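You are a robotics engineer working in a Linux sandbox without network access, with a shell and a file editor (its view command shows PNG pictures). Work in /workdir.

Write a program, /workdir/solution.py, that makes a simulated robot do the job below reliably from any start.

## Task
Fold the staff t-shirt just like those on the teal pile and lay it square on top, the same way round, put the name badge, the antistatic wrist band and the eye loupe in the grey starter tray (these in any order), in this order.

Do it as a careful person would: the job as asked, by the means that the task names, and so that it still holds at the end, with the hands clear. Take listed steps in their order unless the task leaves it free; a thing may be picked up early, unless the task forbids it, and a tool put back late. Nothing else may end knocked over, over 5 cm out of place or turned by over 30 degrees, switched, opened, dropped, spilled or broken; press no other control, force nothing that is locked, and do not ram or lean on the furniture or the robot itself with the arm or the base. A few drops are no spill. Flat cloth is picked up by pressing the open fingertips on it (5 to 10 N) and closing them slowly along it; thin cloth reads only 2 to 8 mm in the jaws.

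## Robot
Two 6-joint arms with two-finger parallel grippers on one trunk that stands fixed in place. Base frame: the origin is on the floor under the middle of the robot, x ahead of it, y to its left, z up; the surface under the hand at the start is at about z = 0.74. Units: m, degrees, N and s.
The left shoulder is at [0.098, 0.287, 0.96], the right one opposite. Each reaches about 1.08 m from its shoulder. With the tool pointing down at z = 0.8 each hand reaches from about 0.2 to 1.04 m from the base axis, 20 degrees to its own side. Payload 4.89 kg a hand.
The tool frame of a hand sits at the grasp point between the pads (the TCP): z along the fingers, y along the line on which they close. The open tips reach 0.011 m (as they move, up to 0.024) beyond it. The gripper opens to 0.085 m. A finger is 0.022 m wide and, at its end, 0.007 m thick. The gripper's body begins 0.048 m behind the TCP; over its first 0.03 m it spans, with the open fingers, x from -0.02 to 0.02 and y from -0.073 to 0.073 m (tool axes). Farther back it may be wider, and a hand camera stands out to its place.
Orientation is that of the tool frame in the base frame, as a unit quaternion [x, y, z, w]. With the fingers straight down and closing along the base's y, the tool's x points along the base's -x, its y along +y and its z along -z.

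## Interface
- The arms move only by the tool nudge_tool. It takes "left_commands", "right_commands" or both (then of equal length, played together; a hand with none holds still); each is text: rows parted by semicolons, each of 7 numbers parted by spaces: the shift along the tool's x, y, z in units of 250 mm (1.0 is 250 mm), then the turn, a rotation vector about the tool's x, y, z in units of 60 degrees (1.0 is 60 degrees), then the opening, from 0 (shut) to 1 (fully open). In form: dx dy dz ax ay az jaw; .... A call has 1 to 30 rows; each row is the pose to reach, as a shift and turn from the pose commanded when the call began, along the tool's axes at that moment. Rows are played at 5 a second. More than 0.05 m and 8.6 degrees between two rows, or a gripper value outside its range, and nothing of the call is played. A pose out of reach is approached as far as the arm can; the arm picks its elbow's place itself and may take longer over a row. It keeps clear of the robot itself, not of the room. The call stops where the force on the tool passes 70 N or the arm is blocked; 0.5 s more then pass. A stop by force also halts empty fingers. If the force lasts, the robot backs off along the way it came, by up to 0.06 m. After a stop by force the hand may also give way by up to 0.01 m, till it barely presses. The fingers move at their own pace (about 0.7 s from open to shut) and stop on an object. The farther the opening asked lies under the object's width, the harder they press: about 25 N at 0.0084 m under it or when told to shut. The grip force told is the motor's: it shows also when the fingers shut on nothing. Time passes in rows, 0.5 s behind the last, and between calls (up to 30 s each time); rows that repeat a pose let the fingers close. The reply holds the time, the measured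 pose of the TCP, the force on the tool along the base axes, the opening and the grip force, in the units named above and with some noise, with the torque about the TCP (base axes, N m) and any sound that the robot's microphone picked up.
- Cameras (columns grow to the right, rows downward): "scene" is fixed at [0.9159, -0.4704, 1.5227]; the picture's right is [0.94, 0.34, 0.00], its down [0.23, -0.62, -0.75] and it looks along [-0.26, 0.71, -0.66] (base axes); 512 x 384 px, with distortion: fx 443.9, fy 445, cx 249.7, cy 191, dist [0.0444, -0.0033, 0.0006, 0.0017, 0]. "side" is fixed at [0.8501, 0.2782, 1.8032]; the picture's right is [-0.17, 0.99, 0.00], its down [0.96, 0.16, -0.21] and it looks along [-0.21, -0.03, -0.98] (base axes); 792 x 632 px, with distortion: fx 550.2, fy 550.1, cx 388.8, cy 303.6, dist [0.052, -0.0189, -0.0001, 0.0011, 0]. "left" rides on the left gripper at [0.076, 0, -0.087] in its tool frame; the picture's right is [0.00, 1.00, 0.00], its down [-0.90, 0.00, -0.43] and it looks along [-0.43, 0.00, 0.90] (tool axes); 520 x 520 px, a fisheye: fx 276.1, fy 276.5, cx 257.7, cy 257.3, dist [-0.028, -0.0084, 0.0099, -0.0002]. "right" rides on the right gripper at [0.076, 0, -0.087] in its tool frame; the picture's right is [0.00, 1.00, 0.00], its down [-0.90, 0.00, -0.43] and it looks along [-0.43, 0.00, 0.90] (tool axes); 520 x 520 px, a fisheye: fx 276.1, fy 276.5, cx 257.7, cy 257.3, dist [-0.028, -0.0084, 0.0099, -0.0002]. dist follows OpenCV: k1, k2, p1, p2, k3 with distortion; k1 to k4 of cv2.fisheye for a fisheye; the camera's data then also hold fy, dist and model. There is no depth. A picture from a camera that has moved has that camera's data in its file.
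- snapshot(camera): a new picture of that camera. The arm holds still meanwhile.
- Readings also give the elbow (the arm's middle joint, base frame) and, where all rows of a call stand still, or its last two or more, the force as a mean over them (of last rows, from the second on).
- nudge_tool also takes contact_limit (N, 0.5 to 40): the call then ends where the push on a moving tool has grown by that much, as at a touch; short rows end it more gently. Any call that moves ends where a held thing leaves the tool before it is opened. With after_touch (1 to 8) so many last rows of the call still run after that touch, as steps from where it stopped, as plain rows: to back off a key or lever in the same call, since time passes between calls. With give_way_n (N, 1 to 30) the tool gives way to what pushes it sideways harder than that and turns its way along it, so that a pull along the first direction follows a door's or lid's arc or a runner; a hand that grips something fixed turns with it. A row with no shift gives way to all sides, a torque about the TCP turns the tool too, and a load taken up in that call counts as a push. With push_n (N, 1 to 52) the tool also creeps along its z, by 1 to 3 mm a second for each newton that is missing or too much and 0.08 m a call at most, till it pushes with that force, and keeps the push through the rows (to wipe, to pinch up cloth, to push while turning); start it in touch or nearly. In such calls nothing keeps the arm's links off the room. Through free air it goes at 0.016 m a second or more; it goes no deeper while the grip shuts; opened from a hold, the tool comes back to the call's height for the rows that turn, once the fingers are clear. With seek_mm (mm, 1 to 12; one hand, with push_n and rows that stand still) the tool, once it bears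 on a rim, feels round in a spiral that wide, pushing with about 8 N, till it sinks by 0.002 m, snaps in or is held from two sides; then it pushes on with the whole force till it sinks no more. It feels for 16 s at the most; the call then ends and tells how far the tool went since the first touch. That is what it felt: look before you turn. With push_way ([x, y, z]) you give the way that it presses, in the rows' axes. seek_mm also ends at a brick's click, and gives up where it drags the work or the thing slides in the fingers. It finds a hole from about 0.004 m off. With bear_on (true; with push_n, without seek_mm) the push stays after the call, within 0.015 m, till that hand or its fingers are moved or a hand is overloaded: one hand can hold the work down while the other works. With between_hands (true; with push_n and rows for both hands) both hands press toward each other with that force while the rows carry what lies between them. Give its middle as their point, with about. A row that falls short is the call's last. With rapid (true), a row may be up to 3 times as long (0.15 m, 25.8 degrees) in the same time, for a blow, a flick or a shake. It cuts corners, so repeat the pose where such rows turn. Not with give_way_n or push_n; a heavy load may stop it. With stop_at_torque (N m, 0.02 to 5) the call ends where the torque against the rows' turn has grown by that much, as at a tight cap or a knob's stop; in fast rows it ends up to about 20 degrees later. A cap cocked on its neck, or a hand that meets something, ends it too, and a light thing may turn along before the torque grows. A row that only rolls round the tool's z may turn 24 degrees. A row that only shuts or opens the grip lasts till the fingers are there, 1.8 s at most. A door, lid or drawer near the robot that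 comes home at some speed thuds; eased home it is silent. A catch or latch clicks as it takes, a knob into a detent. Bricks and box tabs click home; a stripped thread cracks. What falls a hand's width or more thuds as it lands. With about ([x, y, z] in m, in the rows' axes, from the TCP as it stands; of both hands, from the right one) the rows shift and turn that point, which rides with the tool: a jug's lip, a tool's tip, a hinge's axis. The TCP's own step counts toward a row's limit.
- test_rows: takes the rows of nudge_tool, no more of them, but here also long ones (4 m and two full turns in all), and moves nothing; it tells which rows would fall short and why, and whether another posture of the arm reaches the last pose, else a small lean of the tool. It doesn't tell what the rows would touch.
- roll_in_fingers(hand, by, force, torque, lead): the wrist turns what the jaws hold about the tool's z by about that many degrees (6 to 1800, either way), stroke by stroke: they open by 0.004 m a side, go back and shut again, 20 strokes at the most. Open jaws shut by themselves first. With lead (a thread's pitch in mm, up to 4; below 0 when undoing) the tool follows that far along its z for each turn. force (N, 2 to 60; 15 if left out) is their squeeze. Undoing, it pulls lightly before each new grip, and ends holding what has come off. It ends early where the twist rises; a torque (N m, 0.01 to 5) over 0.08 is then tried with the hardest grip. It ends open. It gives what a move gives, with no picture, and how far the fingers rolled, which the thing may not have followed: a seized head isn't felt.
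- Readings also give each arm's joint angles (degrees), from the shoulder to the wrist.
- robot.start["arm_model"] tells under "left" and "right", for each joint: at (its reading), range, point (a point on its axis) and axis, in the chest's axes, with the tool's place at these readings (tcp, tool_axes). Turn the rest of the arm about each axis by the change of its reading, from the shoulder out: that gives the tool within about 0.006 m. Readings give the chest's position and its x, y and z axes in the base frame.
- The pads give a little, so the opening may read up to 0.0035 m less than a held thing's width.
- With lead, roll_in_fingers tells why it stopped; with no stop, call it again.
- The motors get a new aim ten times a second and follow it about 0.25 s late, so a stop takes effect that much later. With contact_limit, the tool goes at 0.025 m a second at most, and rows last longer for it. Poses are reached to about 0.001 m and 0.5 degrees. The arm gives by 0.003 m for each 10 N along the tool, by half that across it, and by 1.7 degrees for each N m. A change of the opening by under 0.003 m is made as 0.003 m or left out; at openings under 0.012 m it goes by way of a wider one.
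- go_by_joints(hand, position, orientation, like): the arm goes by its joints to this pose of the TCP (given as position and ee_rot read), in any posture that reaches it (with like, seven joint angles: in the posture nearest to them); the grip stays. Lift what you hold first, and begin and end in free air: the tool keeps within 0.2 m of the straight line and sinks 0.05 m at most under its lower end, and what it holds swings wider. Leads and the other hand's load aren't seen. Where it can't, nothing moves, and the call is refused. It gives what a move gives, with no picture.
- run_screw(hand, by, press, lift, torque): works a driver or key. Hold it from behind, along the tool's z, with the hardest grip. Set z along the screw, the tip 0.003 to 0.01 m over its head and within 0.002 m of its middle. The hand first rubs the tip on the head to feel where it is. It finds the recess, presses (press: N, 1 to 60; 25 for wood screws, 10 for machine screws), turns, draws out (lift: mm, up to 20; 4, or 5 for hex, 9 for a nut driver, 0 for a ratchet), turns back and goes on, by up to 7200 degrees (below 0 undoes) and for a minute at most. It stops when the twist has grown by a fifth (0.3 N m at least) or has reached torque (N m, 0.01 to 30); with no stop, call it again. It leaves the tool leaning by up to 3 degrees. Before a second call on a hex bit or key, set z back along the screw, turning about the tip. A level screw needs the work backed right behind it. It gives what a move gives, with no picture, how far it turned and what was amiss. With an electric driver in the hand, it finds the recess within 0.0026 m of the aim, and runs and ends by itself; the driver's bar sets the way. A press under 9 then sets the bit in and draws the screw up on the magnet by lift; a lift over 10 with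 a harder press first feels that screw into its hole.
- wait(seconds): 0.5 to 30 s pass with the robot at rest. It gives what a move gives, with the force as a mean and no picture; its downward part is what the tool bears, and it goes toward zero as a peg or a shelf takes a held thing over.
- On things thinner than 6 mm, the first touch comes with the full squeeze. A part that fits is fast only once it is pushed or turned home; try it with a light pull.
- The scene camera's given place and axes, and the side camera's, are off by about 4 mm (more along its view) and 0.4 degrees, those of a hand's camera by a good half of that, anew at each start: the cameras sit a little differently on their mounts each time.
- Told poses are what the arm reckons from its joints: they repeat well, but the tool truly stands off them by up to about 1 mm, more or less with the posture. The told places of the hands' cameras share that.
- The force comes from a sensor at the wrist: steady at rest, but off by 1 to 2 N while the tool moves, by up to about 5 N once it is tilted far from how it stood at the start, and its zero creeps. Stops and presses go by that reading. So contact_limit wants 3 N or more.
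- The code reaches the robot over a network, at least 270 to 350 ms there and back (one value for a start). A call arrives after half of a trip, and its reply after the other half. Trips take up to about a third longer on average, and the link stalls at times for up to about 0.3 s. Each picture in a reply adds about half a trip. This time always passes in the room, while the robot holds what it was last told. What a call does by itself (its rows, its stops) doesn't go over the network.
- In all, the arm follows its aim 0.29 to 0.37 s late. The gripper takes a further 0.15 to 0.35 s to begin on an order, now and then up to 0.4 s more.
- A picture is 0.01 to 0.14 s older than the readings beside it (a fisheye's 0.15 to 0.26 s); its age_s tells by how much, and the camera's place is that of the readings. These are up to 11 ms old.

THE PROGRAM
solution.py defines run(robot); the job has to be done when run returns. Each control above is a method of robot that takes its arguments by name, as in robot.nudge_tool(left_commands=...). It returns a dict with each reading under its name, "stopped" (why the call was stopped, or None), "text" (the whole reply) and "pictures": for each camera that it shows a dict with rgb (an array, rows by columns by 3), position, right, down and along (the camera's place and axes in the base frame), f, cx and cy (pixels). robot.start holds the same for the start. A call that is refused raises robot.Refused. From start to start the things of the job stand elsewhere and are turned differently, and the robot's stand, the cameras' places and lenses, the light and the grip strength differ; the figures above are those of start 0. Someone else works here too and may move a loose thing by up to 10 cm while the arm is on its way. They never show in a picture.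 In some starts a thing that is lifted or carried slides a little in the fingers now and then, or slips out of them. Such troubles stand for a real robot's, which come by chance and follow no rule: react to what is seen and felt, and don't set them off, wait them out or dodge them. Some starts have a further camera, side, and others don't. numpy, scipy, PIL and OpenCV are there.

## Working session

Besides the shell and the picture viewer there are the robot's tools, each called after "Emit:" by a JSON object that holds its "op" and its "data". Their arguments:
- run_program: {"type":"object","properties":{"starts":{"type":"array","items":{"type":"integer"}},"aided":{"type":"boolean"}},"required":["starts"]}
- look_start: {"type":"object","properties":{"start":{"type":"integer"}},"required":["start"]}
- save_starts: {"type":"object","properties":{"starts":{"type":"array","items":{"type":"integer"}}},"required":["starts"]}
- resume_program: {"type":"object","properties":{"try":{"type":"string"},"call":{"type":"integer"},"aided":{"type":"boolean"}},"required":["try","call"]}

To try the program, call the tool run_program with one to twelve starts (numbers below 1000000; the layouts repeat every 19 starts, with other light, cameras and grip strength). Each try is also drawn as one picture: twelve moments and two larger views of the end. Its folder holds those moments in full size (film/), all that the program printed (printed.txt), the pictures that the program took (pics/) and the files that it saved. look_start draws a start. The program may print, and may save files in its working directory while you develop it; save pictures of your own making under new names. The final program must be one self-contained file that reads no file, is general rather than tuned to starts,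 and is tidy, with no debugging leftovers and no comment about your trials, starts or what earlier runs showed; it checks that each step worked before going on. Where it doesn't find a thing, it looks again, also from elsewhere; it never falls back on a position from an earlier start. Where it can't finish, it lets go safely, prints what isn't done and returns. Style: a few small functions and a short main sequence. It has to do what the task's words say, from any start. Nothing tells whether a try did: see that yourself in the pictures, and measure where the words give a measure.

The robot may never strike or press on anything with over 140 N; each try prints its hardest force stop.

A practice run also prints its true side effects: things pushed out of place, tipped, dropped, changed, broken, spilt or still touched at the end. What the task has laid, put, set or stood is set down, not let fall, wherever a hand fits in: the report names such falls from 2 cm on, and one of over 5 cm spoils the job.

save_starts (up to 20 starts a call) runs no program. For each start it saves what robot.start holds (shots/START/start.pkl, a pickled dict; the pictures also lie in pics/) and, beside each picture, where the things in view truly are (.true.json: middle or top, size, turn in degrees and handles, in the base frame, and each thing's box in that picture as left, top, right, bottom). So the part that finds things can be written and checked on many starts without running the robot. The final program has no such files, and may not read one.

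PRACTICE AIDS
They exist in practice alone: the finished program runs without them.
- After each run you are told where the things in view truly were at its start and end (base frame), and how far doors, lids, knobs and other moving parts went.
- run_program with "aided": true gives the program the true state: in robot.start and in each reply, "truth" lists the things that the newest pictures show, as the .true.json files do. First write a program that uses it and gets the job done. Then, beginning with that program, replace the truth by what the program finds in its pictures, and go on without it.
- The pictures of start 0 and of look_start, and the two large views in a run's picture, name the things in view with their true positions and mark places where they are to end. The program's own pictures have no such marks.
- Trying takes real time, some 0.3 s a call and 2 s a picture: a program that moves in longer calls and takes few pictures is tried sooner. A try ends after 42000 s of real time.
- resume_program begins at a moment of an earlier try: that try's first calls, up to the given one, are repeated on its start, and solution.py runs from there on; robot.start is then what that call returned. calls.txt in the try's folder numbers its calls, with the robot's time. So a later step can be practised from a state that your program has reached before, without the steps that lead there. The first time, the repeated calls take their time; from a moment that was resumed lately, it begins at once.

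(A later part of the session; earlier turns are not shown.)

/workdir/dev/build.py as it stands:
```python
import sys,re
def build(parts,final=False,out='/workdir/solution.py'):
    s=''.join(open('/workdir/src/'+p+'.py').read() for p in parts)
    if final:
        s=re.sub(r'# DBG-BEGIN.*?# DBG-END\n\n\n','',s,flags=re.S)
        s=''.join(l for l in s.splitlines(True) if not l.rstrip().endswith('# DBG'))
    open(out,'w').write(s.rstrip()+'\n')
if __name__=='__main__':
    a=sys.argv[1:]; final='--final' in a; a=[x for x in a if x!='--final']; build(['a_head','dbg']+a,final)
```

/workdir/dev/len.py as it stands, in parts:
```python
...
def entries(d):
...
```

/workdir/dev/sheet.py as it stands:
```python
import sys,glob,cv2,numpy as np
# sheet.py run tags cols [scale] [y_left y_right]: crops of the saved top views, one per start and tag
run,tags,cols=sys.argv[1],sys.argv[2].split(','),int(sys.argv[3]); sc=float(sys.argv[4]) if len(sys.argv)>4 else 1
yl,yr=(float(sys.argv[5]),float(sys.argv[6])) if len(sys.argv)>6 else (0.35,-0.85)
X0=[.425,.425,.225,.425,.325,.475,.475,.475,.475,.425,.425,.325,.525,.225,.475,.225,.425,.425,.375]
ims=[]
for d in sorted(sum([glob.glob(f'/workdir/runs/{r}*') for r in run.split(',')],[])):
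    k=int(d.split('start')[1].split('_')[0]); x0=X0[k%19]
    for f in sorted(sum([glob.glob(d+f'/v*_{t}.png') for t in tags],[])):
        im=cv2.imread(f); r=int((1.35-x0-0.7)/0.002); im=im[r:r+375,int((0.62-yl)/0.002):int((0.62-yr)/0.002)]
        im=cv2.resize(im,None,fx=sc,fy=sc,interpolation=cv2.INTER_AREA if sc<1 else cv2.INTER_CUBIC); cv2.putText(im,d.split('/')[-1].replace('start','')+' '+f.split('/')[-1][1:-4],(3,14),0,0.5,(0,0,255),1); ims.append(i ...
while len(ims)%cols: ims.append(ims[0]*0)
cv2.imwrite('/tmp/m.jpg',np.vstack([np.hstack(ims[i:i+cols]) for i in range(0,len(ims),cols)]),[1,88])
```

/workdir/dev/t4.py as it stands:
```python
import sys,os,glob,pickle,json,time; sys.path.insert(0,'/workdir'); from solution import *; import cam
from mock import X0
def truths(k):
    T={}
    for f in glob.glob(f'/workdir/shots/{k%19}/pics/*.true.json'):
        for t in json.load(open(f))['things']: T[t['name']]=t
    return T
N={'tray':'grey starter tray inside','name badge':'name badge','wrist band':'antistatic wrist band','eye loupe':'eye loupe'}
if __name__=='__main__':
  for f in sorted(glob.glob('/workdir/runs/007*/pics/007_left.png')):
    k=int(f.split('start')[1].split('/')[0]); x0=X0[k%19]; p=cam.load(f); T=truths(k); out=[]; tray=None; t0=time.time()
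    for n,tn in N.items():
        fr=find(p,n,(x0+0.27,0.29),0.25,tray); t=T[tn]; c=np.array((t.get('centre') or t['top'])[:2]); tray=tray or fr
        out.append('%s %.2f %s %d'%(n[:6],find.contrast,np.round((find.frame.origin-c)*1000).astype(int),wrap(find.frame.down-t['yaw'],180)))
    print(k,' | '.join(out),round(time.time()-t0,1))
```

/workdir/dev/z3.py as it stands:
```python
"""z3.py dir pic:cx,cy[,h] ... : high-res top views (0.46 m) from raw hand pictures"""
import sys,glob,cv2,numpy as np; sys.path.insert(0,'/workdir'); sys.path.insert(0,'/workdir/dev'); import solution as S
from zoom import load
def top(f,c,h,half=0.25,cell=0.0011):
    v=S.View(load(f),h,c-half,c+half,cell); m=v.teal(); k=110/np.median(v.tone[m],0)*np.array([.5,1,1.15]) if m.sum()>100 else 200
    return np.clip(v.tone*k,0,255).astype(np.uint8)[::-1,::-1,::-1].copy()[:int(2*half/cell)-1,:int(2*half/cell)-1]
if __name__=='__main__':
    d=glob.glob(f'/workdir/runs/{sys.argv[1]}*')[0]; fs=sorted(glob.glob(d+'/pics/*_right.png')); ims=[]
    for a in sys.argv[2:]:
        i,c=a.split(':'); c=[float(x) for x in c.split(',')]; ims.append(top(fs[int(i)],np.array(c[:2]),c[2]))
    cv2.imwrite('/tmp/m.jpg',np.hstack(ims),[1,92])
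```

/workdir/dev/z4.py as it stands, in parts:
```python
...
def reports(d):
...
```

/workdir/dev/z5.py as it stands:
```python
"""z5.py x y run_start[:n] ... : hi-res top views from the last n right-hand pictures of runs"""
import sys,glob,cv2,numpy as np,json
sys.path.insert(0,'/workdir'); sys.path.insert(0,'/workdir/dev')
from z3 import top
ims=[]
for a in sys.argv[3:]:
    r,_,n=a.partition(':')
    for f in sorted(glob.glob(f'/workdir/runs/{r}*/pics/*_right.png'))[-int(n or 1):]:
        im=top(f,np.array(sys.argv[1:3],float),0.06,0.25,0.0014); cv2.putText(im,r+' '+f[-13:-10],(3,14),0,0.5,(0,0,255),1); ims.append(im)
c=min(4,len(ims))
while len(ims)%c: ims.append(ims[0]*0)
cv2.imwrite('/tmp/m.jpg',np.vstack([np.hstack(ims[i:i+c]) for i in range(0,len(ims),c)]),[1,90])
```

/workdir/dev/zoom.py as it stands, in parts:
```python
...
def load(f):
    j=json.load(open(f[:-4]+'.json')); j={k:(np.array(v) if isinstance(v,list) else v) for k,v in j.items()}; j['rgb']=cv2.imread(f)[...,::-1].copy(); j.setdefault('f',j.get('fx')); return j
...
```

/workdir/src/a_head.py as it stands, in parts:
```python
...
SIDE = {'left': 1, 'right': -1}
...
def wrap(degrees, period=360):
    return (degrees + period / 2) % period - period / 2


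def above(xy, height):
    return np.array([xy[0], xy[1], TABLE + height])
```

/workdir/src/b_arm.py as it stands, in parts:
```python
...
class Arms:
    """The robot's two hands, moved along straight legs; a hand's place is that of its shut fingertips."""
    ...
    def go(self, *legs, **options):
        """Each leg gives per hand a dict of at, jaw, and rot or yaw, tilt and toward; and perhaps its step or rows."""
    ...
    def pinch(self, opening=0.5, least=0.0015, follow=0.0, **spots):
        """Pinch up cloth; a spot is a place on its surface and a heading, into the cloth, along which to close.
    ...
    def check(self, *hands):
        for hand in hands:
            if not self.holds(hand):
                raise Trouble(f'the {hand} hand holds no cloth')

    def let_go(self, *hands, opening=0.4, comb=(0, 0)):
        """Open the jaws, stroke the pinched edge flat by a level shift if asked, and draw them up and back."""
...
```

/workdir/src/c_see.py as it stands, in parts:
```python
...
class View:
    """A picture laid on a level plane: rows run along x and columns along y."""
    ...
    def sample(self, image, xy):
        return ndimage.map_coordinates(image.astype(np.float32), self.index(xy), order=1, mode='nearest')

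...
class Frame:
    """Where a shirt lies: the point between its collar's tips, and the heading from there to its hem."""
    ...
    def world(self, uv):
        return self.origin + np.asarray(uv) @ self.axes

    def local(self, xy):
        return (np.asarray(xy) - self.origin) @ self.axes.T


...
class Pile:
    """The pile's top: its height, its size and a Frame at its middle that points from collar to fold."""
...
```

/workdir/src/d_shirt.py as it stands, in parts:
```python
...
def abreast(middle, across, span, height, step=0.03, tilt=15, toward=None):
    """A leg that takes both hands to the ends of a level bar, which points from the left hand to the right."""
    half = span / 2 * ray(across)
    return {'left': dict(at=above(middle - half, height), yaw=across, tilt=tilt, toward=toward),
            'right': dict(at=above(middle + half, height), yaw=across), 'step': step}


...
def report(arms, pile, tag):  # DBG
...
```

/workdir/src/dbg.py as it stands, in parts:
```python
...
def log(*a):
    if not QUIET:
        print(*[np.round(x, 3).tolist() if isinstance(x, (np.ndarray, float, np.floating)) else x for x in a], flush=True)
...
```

View /tmp/m.jpg

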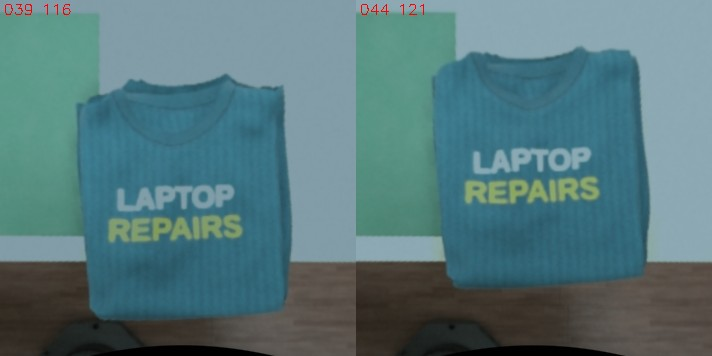

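```bash
cd /workdir; cat > src/x9.py <<'E'
V = dict()


def draw_shoulders(arms, pile, v, way, opening):
    across, span = wrap(pile.frame.down + 90), 0.228
    arms.yaw.update(left=across, right=across)
    arms.pinch(opening, 0.001, **{hand: (above(pile.frame.world((SIDE[hand] * span / 2, v)), pile.height + 0.014), pile.frame.down) for hand in SIDE})
    arms.go(*[abreast(pile.frame.world((0, v - shift)), across, span, pile.height + height, 0.015)
              for shift, height in ((0.01, 0.03), (way - 0.01, 0.03), (way, 0.016))])
    arms.check('left', 'right')
    arms.let_go('left', 'right', opening=opening)


def run(robot):
    arms = Arms(robot)
    pile = Pile.__new__(Pile)
    pile.height, pile.size, pile.frame = 0.038, np.array([0.284, 0.356]), Frame((0.644, -0.338), 181.3)
    draw_shoulders(arms, pile, -0.088, 0.06, 0.35)
    report(arms, pile, 'drawn')
E
python3 dev/build.py b_arm c_see d_shirt x9
```

```text
(no output)
```

Emit:
{"op": "resume_program", "data": {"try": "039_start487", "call": 85, "aided": true}}

```text
start 487: the program crashed; ended at 338 s after 3 calls; force stops 0; side effects: staff pile was pushed out of place; staff tee is still touched; picture: runs/045_start487/film.png
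truly, at the start (base frame, m): teal staff t-shirt middle [0.754, -0.072, 0.784], its own corners (two of the hem, then the upper outer ends) [[0.66, -0.081, 0.744], [0.765, -0.052, 0.742], [0.676, -0.201, 0.752], [0.685, -0.012, 0.741]], the middle of its top edge [0.866, -0.103, 0.744], 12% lying open; name badge middle [0.598, 0.396, 0.748], turned 164.0 degrees; grey starter tray inside top [0.87, 0.359, 0.744], turned -91.0 degrees; antistatic wrist band middle [0.682, 0.286, 0.749], turned 95.0 degrees; eye loupe middle [0.686, 0.393, 0.757], turned 89.0 degrees
truly, at the end (base frame, m): teal staff t-shirt middle [0.635, -0.347, 0.792], its own corners (two of the hem, then the upper outer ends) [[0.763, -0.296, 0.789], [0.784, -0.436, 0.787], [0.671, -0.318, 0.784], [0.68, -0.391, 0.79]], the middle of its top edge [0.799, -0.329, 0.781], 28% lying open; name badge middle [0.598, 0.396, 0.748], turned 164.0 degrees; grey starter tray inside top [0.87, 0.359, 0.744], turned -91.0 degrees; antistatic wrist band middle [0.682, 0.286, 0.749], turned 95.0 degrees; eye loupe middle [0.686, 0.393, 0.757], turned 89.0 degrees; folded teal t-shirt middle [0.652, -0.348, 0.749], turned -90.0 degrees; folded teal t-shirt middle [0.637, -0.344, 0.769], turned -87.0 degrees; yellow screen cloth middle [1.038, -0.684, 0.761], its own corners [[1.042, -0.575, 0.742], [1.091, -0.655, 0.747], [0.963, -0.786, 0.741], [0.994, -0.651, 0.741]], 21% lying open
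pinch 1.6 4.3
Traceback (most recent call last):
  File "solution.py", line 903, in run
    draw_shoulders(arms, pile, -0.088, 0.06, 0.35)
    ~~~~~~~~~~~~~~^^^^^^^^^^^^^^^^^^^^^^^^^^^^^^^^
  File "solution.py", line 893, in draw_shoulders
    arms.go(*[abreast(pile.frame.world((0, v - shift)), across, span, pile.height + height, 0.015)
    ~~~~~~~^^^^^^^^^^^^^^^^^^^^^^^^^^^^^^^^^^^^^^^^^^^^^^^^^^^^^^^^^^^^^^^^^^^^^^^^^^^^^^^^^^^^^^^
  File "solution.py", line 211, in go
    raise Trouble(stopped)
<run_path>.Trouble: stopped in row 7 (left hand): the held thing left the tool; the commanded pose is now the measured one
```

```bash
cd /workdir; cut -c1-330 runs/045_start487/trace.txt; python3 dev/z5.py 0.65 -0.335 039 045
```

```text
   t=326.8/25 l[0.728, -0.22, 0.82] f[0.5, -0.6, 1.2] w29.2 r[0.735, -0.448, 0.818] f[0.8, 0.9, 2.0] w30.1  
        own [[0.763, -0.296, 0.788], [0.772, -0.436, 0.792], [0.662, -0.312, 0.784], [0.643, -0.384, 0.792]] neck [0.775, -0.332, 0.787] open 0.28 top 0.815 corners [[0.788, -0.485, 0.789], [0.761, -0.189, 0.773], [0.46, -0.218, 0.792], [0.469, -0.488, 0.794]]
   t=335.5/334 l[0.729, -0.221, 0.815] f[2.0, 0.2, 7.3] w1.6 r[0.735, -0.448, 0.813] f[1.0, 0.7, 7.2] w4.3 {'push_n': 7, 'push_way': [0.0785, 0.0016, 0.9969]} 
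        own [[0.762, -0.296, 0.788], [0.763, -0.435, 0.797], [0.661, -0.313, 0.784], [0.644, -0.385, 0.791]] neck [0.774, -0.333, 0.787] open 0.28 top 0.815 corners [[0.787, -0.485, 0.79], [0.758, -0.187, 0.778], [0.46, -0.22, 0.793], [0.471, -0.489, 0.796]]
   t=337.6/403 l[0.778, -0.217, 0.82] f[0.6, 0.6, 1.1] w0.0 r[0.789, -0.448, 0.821] f[-1.4, 0.7, 0.0] w4.3  stopped in row 7 (left hand): the held thing left the tool; the commanded pose is now the measured one
        own [[0.763, -0.296, 0.789], [0.784, -0.436, 0.787], [0.67, -0.318, 0.784], [0.68, -0.391, 0.79]] neck [0.798, -0.329, 0.781] open 0.28 top 0.83 corners [[0.817, -0.454, 0.791], [0.759, -0.19, 0.772], [0.483, -0.225, 0.816], [0.501, -0.496, 0.796]]
```

View /tmp/m.jpg

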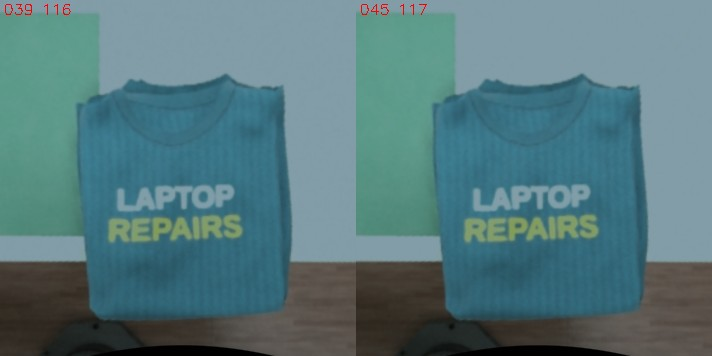

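```bash
cd /workdir; for k in 532 540 549 569 574 577 583 590 563; do echo == $k; grep -E "^(strip|double|aside|flat)" runs/042_start$k/printed.txt; grep "# bench" runs/042_start$k/trace.txt; done; python3 - <<'E'
import sys,glob,numpy as np
sys.path.insert(0,'dev'); from len import entries
for k in '532 540 549 569 574 577 583 590'.split():
    E=entries(f'/workdir/runs/042_start{k}')
    for i,e in enumerate(E):
        if i and 'c' in e and 'c' in E[i-1] and E[i-1]['push'] and abs(e['l'][2]-E[i-1]['l'][2]-0.212)<0.012 and abs(e['r'][2]-E[i-1]['r'][2]-0.212)<0.012:
            j=i-1
            while E[j]['push']: j-=1
            print(k,'neck y',[round(x['neck'][1],3) for x in E[j:i+3]],'hand y',E[i-1]['l'][1],E[i-1]['r'][1],E[i+1]['l'][1],'hem',E[i+2]['own'][:2,:2].tolist(),'fold',np.sort(E[i+2]['c'][:,1])[2:])
E
```

```text
== 532
flat 0.005 91 crease [-0.133, -0.126]
strip 90 w [0.269, 0.264] l 0.671 skew -0.003 out 0.008
double 92 w [0.267, 0.281] l 0.36 skew -0.001 out 0.008
aside 90 w [0.274, 0.274] l 0.364 skew 0.0 out 0.006
# bench 0.432 0.127 [0.652, -0.635] [0.28, 0.352] 0.038 lack 0.098
== 540
flat 0.005 94 crease [-0.135, -0.099]
strip 89 w [0.243, 0.267] l 0.653 skew 0.03 out 0.021
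double 92 w [0.255, 0.276] l 0.365 skew 0.017 out 0.008
aside 92 w [0.278, 0.275] l 0.379 skew 0.013 out 0.008
# bench 0.478 0.128 [0.698, -0.633] [0.28, 0.352] 0.038 lack 0.099
== 549
flat 0.005 91 crease [-0.13, -0.122]
strip 88 w [0.262, 0.259] l 0.668 skew -0.005 out 0.018
double 89 w [0.277, 0.274] l 0.357 skew -0.011 out 0.008
aside 89 w [0.284, 0.272] l 0.365 skew -0.011 out 0.008
# bench 0.43 0.168 [0.653, -0.568] [0.283, 0.355] 0.039 lack 0.125
== 569
flat 0.006 92 crease [-0.135, -0.119]
strip 90 w [0.272, 0.267] l 0.68 skew 0.001 out 0.008
double 92 w [0.269, 0.282] l 0.374 skew 0.012 out 0.01
aside 91 w [0.272, 0.278] l 0.386 skew 0.003 out 0.006
# bench 0.376 0.225 [0.602, -0.531] [0.285, 0.357] 0.039 lack 0.106
== 574
flat 0.006 92 crease [-0.147, -0.131]
strip 91 w [0.283, 0.265] l 0.681 skew -0.003 out 0.014
double 92 w [0.277, 0.289] l 0.365 skew 0.008 out 0.008
aside 92 w [0.282, 0.288] l 0.372 skew 0.003 out 0.008
# bench 0.332 0.224 [0.554, -0.633] [0.286, 0.356] 0.039 lack 0.006
== 577
flat 0.006 94 crease [-0.125, -0.091]
strip 89 w [0.256, 0.276] l 0.662 skew 0.004 out 0.013
double 87 w [0.256, 0.285] l 0.354 skew 0.02 out 0.008
aside 90 w [0.267, 0.28] l 0.361 skew 0.017 out 0.007
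# bench 0.48 0.185 [0.703, -0.632] [0.28, 0.352] 0.038 lack 0.043
== 583
flat 0.005 88 crease [-0.13, -0.142]
strip 88 w [0.271, 0.259] l 0.673 skew -0.013 out 0.016
double 84 w [0.268, 0.275] l 0.362 skew 0.001 out 0.007
aside 91 w [0.271, 0.277] l 0.371 skew 0.001 out 0.008
# bench 0.244 0.225 [0.449, -0.621] [0.284, 0.356] 0.037 lack 0.016
== 590
flat 0.004 90 crease [-0.128, -0.121]
strip 89 w [0.265, 0.254] l 0.666 skew -0.001 out 0.01
double 86 w [0.258, 0.282] l 0.352 skew 0.012 out 0.008
aside 93 w [0.271, 0.282] l 0.36 skew 0.007 out 0.008
# bench 0.426 0.199 [0.636, -0.624] [0.28, 0.352] 0.039 lack 0.037
== 563
flat 0.004 91 crease [-0.101, -0.11]
strip 91 w [0.269, 0.267] l 0.663 skew -0.001 out 0.02
double 83 w [0.267, 0.288] l 0.351 skew -0.005 out 0.008
aside 94 w [0.274, 0.277] l 0.361 skew -0.004 out 0.011
# bench 0.53 0.225 [0.755, -0.637] [0.283, 0.353] 0.037 lack -0.001
532 neck y [np.float64(-0.537), np.float64(-0.526), np.float64(-0.44), np.float64(-0.456), np.float64(-0.456)] hand y 0.115 0.113 -0.371 hem [[0.587, -0.413], [0.655, -0.401]] fold [-0.125 -0.12 ]
540 neck y [np.float64(-0.532), np.float64(-0.523), np.float64(-0.445), np.float64(-0.469), np.float64(-0.469)] hand y 0.091 0.117 -0.362 hem [[0.637, -0.38], [0.741, -0.404]] fold [-0.141 -0.117]
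549 neck y [np.float64(-0.5), np.float64(-0.494), np.float64(-0.406), np.float64(-0.416), np.float64(-0.416)] hand y 0.153 0.141 -0.33 hem [[0.55, -0.381], [0.673, -0.391]] fold [-0.091 -0.073]
569 neck y [np.float64(-0.437), np.float64(-0.426), np.float64(-0.341), np.float64(-0.363), np.float64(-0.363)] hand y 0.214 0.217 -0.265 hem [[0.519, -0.29], [0.61, -0.288]] fold [-0.026 -0.009]
574 neck y [np.float64(-0.434), np.float64(-0.422), np.float64(-0.338), np.float64(-0.351), np.float64(-0.351)] hand y 0.218 0.218 -0.278 hem [[0.488, -0.299], [0.563, -0.293]] fold [-0.023 -0.02 ]
577 neck y [np.float64(-0.478), np.float64(-0.47), np.float64(-0.383), np.float64(-0.399), np.float64(-0.4)] hand y 0.165 0.167 -0.309 hem [[0.583, -0.35], [0.753, -0.352]] fold [-0.073 -0.058]
583 neck y [np.float64(-0.456), np.float64(-0.443), np.float64(-0.361), np.float64(-0.378), np.float64(-0.379)] hand y 0.202 0.183 -0.291 hem [[0.448, -0.35], [0.519, -0.321]] fold [-0.06  -0.034]
590 neck y [np.float64(-0.451), np.float64(-0.445), np.float64(-0.359), np.float64(-0.371), np.float64(-0.371)] hand y 0.185 0.176 -0.282 hem [[0.571, -0.348], [0.668, -0.313]] fold [-0.046 -0.036]
```

```bash
cd /workdir; python3 dev/sheet.py 042 double 4 1.3 0.15 -0.45; cat dev/m1.py
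```

```text
"""Dry run of the shirt's motions with made-up sightings; with --rec writes src/x8.py, which has the robot test the paths."""
import sys,os; sys.path.insert(0,'/workdir'); import solution as S, numpy as np, cam, inspect
from mock import Mock,X0
from t4 import truths,N
os.makedirs('/tmp/mock',exist_ok=True); os.chdir('/tmp/mock'); S.QUIET=True; S.show=lambda *a,**k:None; S.fill_tray=lambda *a:[]; S.report=lambda a,p,t:S.survey(a,p.frame.origin+[0.02,0],0.38)
S.log=lambda *a:print('    ',*[np.round(x,3) if not isinstance(x,str) else x for x in a]) if a[0] in('x',) else None
PY={1:-.619,2:-.596,10:-.617,13:-.618,15:-.605,16:-.627,17:-.564,18:-.534}
sp=S.slide_pile; play=S.Arms.play; REC=[]
def rec(a,paths,**o):
    who=[f.function for f in inspect.stack()[1:6] if f.function not in('go','rec','slide','<lambda>')][:2]
    n=len(next(iter(paths.values()))); idx=np.unique(np.linspace(0,n-1,min(n,12)).astype(int))
    if who[0]!='press' and set(f.function for f in inspect.stack()[1:8])&set(os.environ.get('ONLY','run').split(',')):
        out={}
        for h in S.SIDE:
            P=[(a.place(h),a.rot(h))]+[paths[h][i][:2] if h in paths else (a.place(h),a.rot(h)) for i in idx]
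            out[h]=[np.round([*(p-r.apply([0,0,S.TIP])),*r.as_quat()],3).tolist() for p,r in P]
        REC.append((k,'/'.join(who),out))
    return play(a,paths,**o)
S.Arms.play=rec
for k in [int(a) for a in sys.argv[1:] if a[0]!='-']:
    k%=19; m=Mock(k,'--rec' in sys.argv); x0=m.x0; T=truths(k); own=T['teal staff t-shirt']['own_corners']; st={}
    S.front_edge=lambda v:x0
    S.find=lambda p,n,*a,**kw:S.Frame((T[N[n]].get('centre') or T[N[n]]['top'])[:2],T[N[n]]['yaw']%180)
    S.lobe=lambda v,c,a:(np.array(own[2][:2]),145)
    S.cuff_of=lambda *a:None
    def tip(v,c,t):
        if t[1]==9: return np.array([min(x0+0.25,0.74),0.03]),10
        f=st['flat']; return (f.world((0.338,0.192)),f.down) if f.local(t)[1]<0.4 else (f.world((0.222,0.68)),f.down+45)
    S.tip_of=lambda v,c,t:(np.array([t[0]+0.12,t[1]-0.09]),0) if t[0]<max(x0+0.055,0.38) and t[1]!=9 else tip(v,c,t)
    def mo(v,c,b,p,g,s,t): st['n']=st.get('n',0)+1; st['flat']=g; return g,0
    S.match_outline=mo
    S.View.cloth=lambda s,w=None:np.ones(s.seen.shape,bool); S.log=S.log
    S.View.lettering=lambda s,c:[np.zeros((100*(st['n']%2),2))]*2
    S.printed_patch=lambda v:np.linalg.norm(v.xy-[x0+.23,-.63],axis=-1)<.1
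    def init(s,*p): s.height=0.039; s.frame=S.Frame((x0+.226+float(os.environ.get('DX',0)),PY.get(k,-.634)),181); s.size=np.array([.283,.353]); s.home=s.frame
    S.Pile.__init__=init
    def slide(a,p,g): st['goal']=g; sp(a,p,g)
    S.slide_pile=slide
    def locate(s,v,w): s.frame=S.Frame(w,181)
    S.Pile.follow=locate
    S.edge=lambda f,p,ax,sg,span:np.array([1,1])*sg*(0.143 if p is not None else float(os.environ.get('HALF',0.126)) if ax==0 else st['len']/2)
    def fo(s,v,c,g):
        st['len']=0.37 if 'len' in st else 0.67
        s.frame=g; s.points=None; s.widths=np.array([.27,.27]); s.length=st['len']; s.skew=s.sticking=0
    S.Folded.__init__=fo
    S.V.update(eval(os.environ.get('VAR','{}')))
    print('== start',k,x0); S.run(m); print('time',round(m.t),'calls',m.n)
if '--rec' in sys.argv:
    open('/workdir/src/x8.py','w').write('REC = '+repr(REC)+'''
import re, os
def run(robot):
    s = robot.start
    part = 0
    for k, who, out in REC:
        c = {}
        for h, P in out.items():
            back = Rotation.from_quat(s[h + '_ee_rot']).inv()
            c[h + '_commands'] = '; '.join(' '.join('%.4f' % v for v in [*back.apply(np.array(p[:3]) - s[h + '_position']) / 0.25, *(back * Rotation.from_quat(p[3:])).as_rotvec(degrees=True) / 60, 0.5]) for p in P)
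        try:
            t = robot.test_rows(**c)['text']
        except robot.Refused as e:
            t = 'REFUSED short ' + str(e)
        open('trace.txt', 'a').write(repr((k, who, t, out['left'][-1][:3], out['right'][-1][:3])) + '\\n')
''')
    print(len(REC))
```

View /tmp/m.jpg

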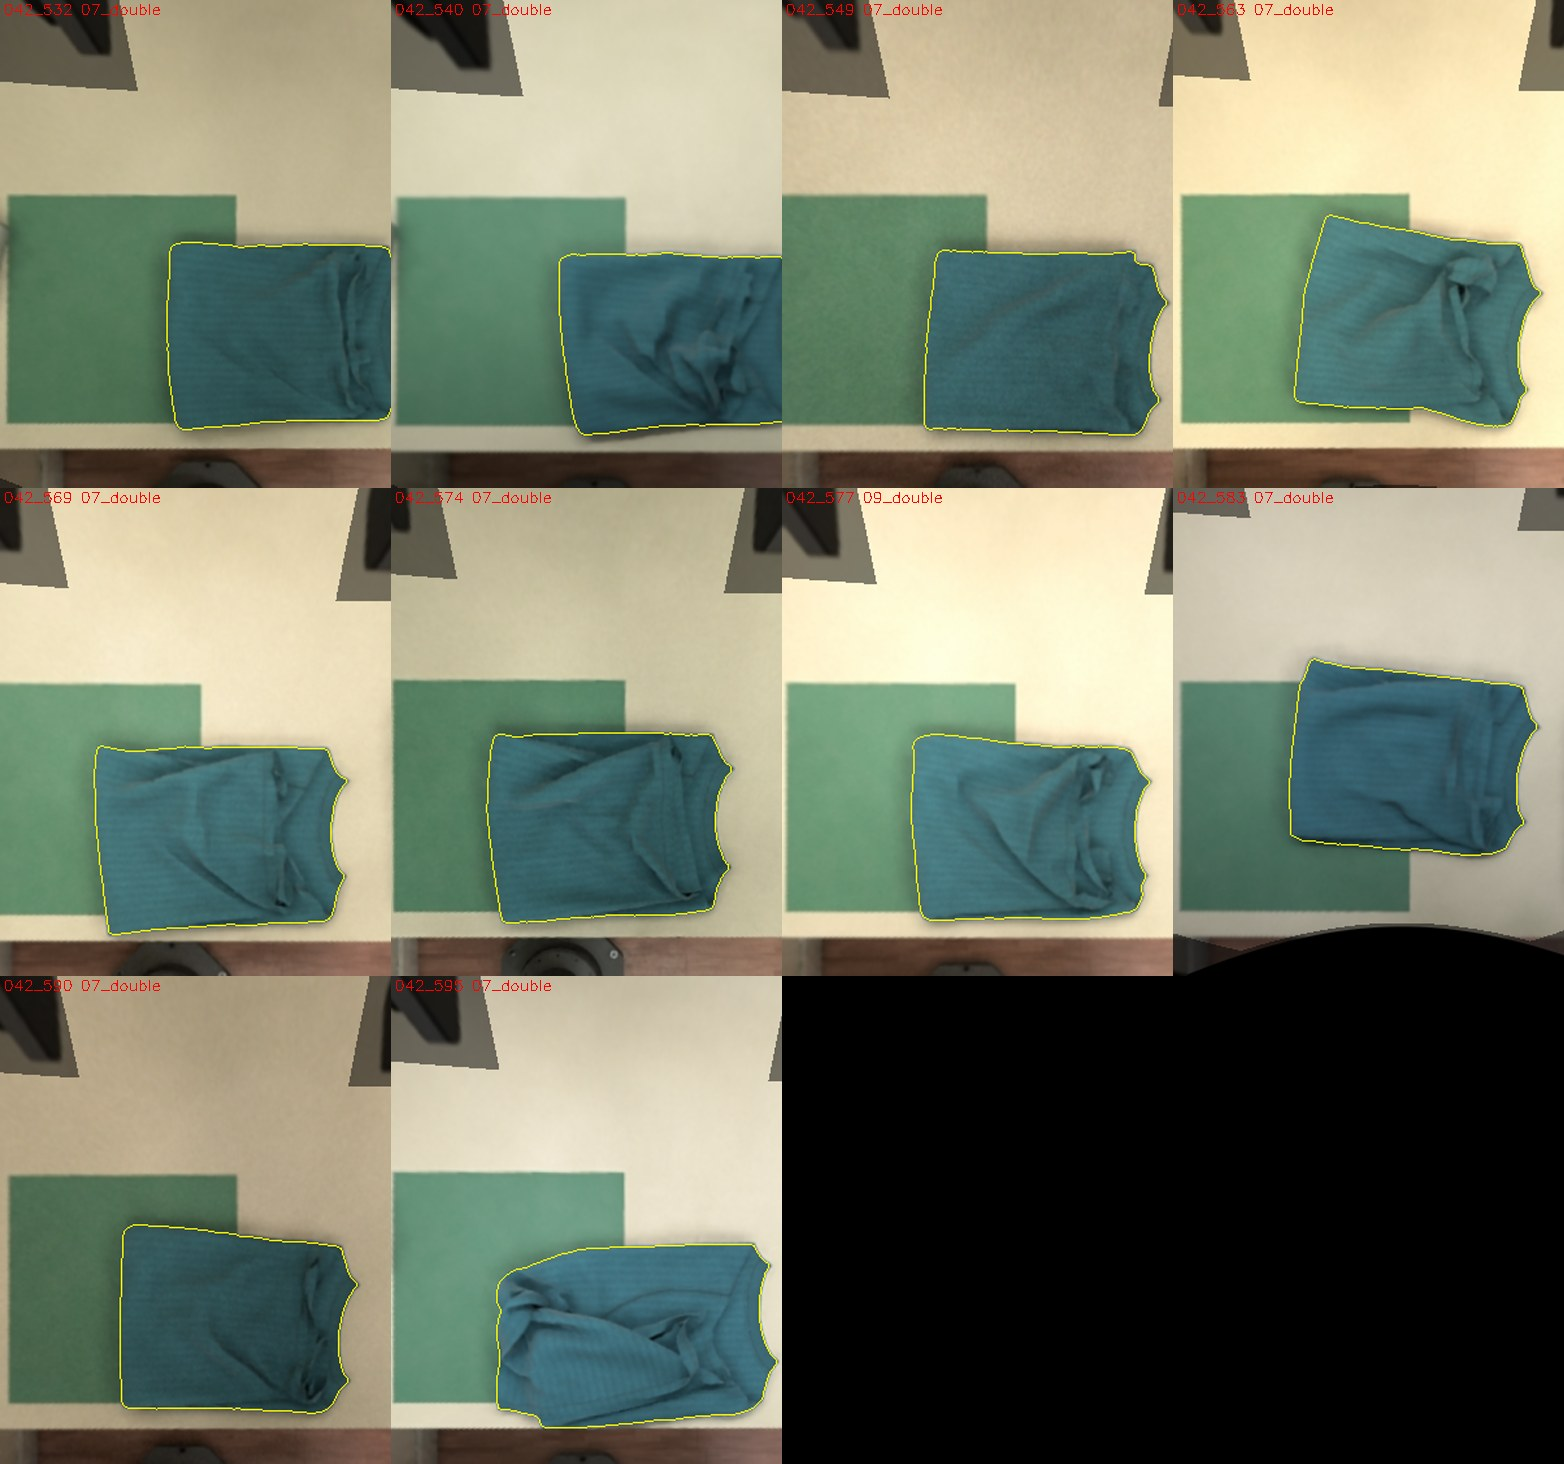

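```bash
cd /workdir; cat dev/z3.py dev/zoom.py | head -40; cat > dev/p1.py <<'E'
import sys,glob,cv2,numpy as np; sys.path.insert(0,'/workdir'); sys.path.insert(0,'/workdir/dev'); import solution as S
from zoom import load
from z4 import reports
from len import entries
ims=[]
for k in '532 540 574 577 583 590'.split():
    d=f'/workdir/runs/042_start{k}'
    E={e['tag']:e for e in entries(d) if e['tag']}
    for tag,f,fr,sz,h in reports(d):
        if tag!='past': continue
        view=S.View(load(f),h+0.015)
        us,vs=np.arange(-0.18,0.18,0.002),np.arange(-0.28,0.22,0.002)
        xy=fr.world(np.stack(np.meshgrid(us,vs),-1))
        g=view.sample(np.log(view.rgb[...,2]),xy)
        c=E[tag]['c']; l=fr.local(c[:,:2]); l=l[np.argsort(l[:,1])[2:]]
        out=[]
        for a,b in((0.05,0.12),(-0.03,0.03),(-0.12,-0.05)):
            p=np.median(g[:,(us>a)&(us<b)],axis=1); s=np.convolve(p,[-1/3]*3+[0]+[1/3]*3,'same')
            m=(vs>-0.02)&(vs<0.15); out.append((round(vs[m][s[m].argmax()],3),round(s[m].max(),2),round(s[m].min(),2)))
        print(k,np.array(out).tolist(),'true',l.round(3).tolist())
        im=np.clip((g-np.median(g[60:200,40:140]))*400+128,0,255).astype(np.uint8)[:,::-1]; ims.append(cv2.resize(im,None,fx=1.4,fy=1.4))
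cv2.imwrite('/tmp/m.jpg',np.hstack(ims))
E
python3 dev/p1.py
```

```text
"""z3.py dir pic:cx,cy[,h] ... : high-res top views (0.46 m) from raw hand pictures"""
import sys,glob,cv2,numpy as np; sys.path.insert(0,'/workdir'); sys.path.insert(0,'/workdir/dev'); import solution as S
from zoom import load
def top(f,c,h,half=0.25,cell=0.0011):
    v=S.View(load(f),h,c-half,c+half,cell); m=v.teal(); k=110/np.median(v.tone[m],0)*np.array([.5,1,1.15]) if m.sum()>100 else 200
    return np.clip(v.tone*k,0,255).astype(np.uint8)[::-1,::-1,::-1].copy()[:int(2*half/cell)-1,:int(2*half/cell)-1]
if __name__=='__main__':
    d=glob.glob(f'/workdir/runs/{sys.argv[1]}*')[0]; fs=sorted(glob.glob(d+'/pics/*_right.png')); ims=[]
    for a in sys.argv[2:]:
        i,c=a.split(':'); c=[float(x) for x in c.split(',')]; ims.append(top(fs[int(i)],np.array(c[:2]),c[2]))
    cv2.imwrite('/tmp/m.jpg',np.hstack(ims),[1,92])
"""zoom.py run starts which(-1..) : high-res top view of the pile from the raw picture nearest after the lay"""
import sys,glob,json,cv2,numpy as np; sys.path.insert(0,'/workdir'); import solution as S
def load(f):
    j=json.load(open(f[:-4]+'.json')); j={k:(np.array(v) if isinstance(v,list) else v) for k,v in j.items()}; j['rgb']=cv2.imread(f)[...,::-1].copy(); j.setdefault('f',j.get('fx')); return j
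if __name__=='__main__':
    ims=[]
    for k in sys.argv[2].split(','):
        d=glob.glob(f'/workdir/runs/{sys.argv[1]}_start{k}')[0]
        fs=sorted(glob.glob(d+'/pics/*.png')); i=max(n for n,f in enumerate(fs) if 'left' in f)
        p=load(fs[i+int(sys.argv[3])]); v=S.View(p,0.05); m=S.printed_patch(v); c=v.xy[m].mean(0)
        v=S.View(p,0.05,c-0.21,c+0.21,0.001); im=np.clip(v.tone*230*np.array([1.6,1.4,1.3]),0,255).astype(np.uint8)[::-1,::-1,::-1].copy(); im=im[:420,:420]
        cv2.putText(im,k,(3,14),0,0.5,(0,0,255),1); ims.append(im)
    cols=int(sys.argv[4])
    while len(ims)%cols: ims.append(ims[0]*0)
    cv2.imwrite('/tmp/m.jpg',np.vstack([np.hstack(ims[i:i+cols]) for i in range(0,len(ims),cols)]),[1,90])
532 [[0.082, 0.27, -0.15], [0.078, 0.29, -0.13], [0.078, 0.26, -0.1]] true [[-0.149, 0.066], [0.128, 0.083]]
540 [[0.056, 0.27, -0.39], [0.068, 0.31, -0.23], [0.072, 0.28, -0.22]] true [[0.139, 0.041], [-0.122, 0.066]]
574 [[0.026, 0.31, -0.15], [0.034, 0.48, -0.19], [0.034, 0.4, -0.19]] true [[0.14, 0.019], [-0.137, 0.027]]
577 [[0.054, 0.3, -0.18], [0.05, 0.36, -0.2], [0.04, 0.33, -0.13]] true [[-0.137, 0.032], [0.119, 0.057]]
583 [[0.032, 0.39, -0.46], [0.04, 0.47, -0.61], [0.042, 0.39, -0.56]] true [[0.119, 0.027], [-0.151, 0.041]]
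590 [[0.068, 0.25, -0.15], [0.072, 0.37, -0.18], [0.068, 0.31, -0.15]] true [[-0.154, 0.051], [0.126, 0.059]]
```

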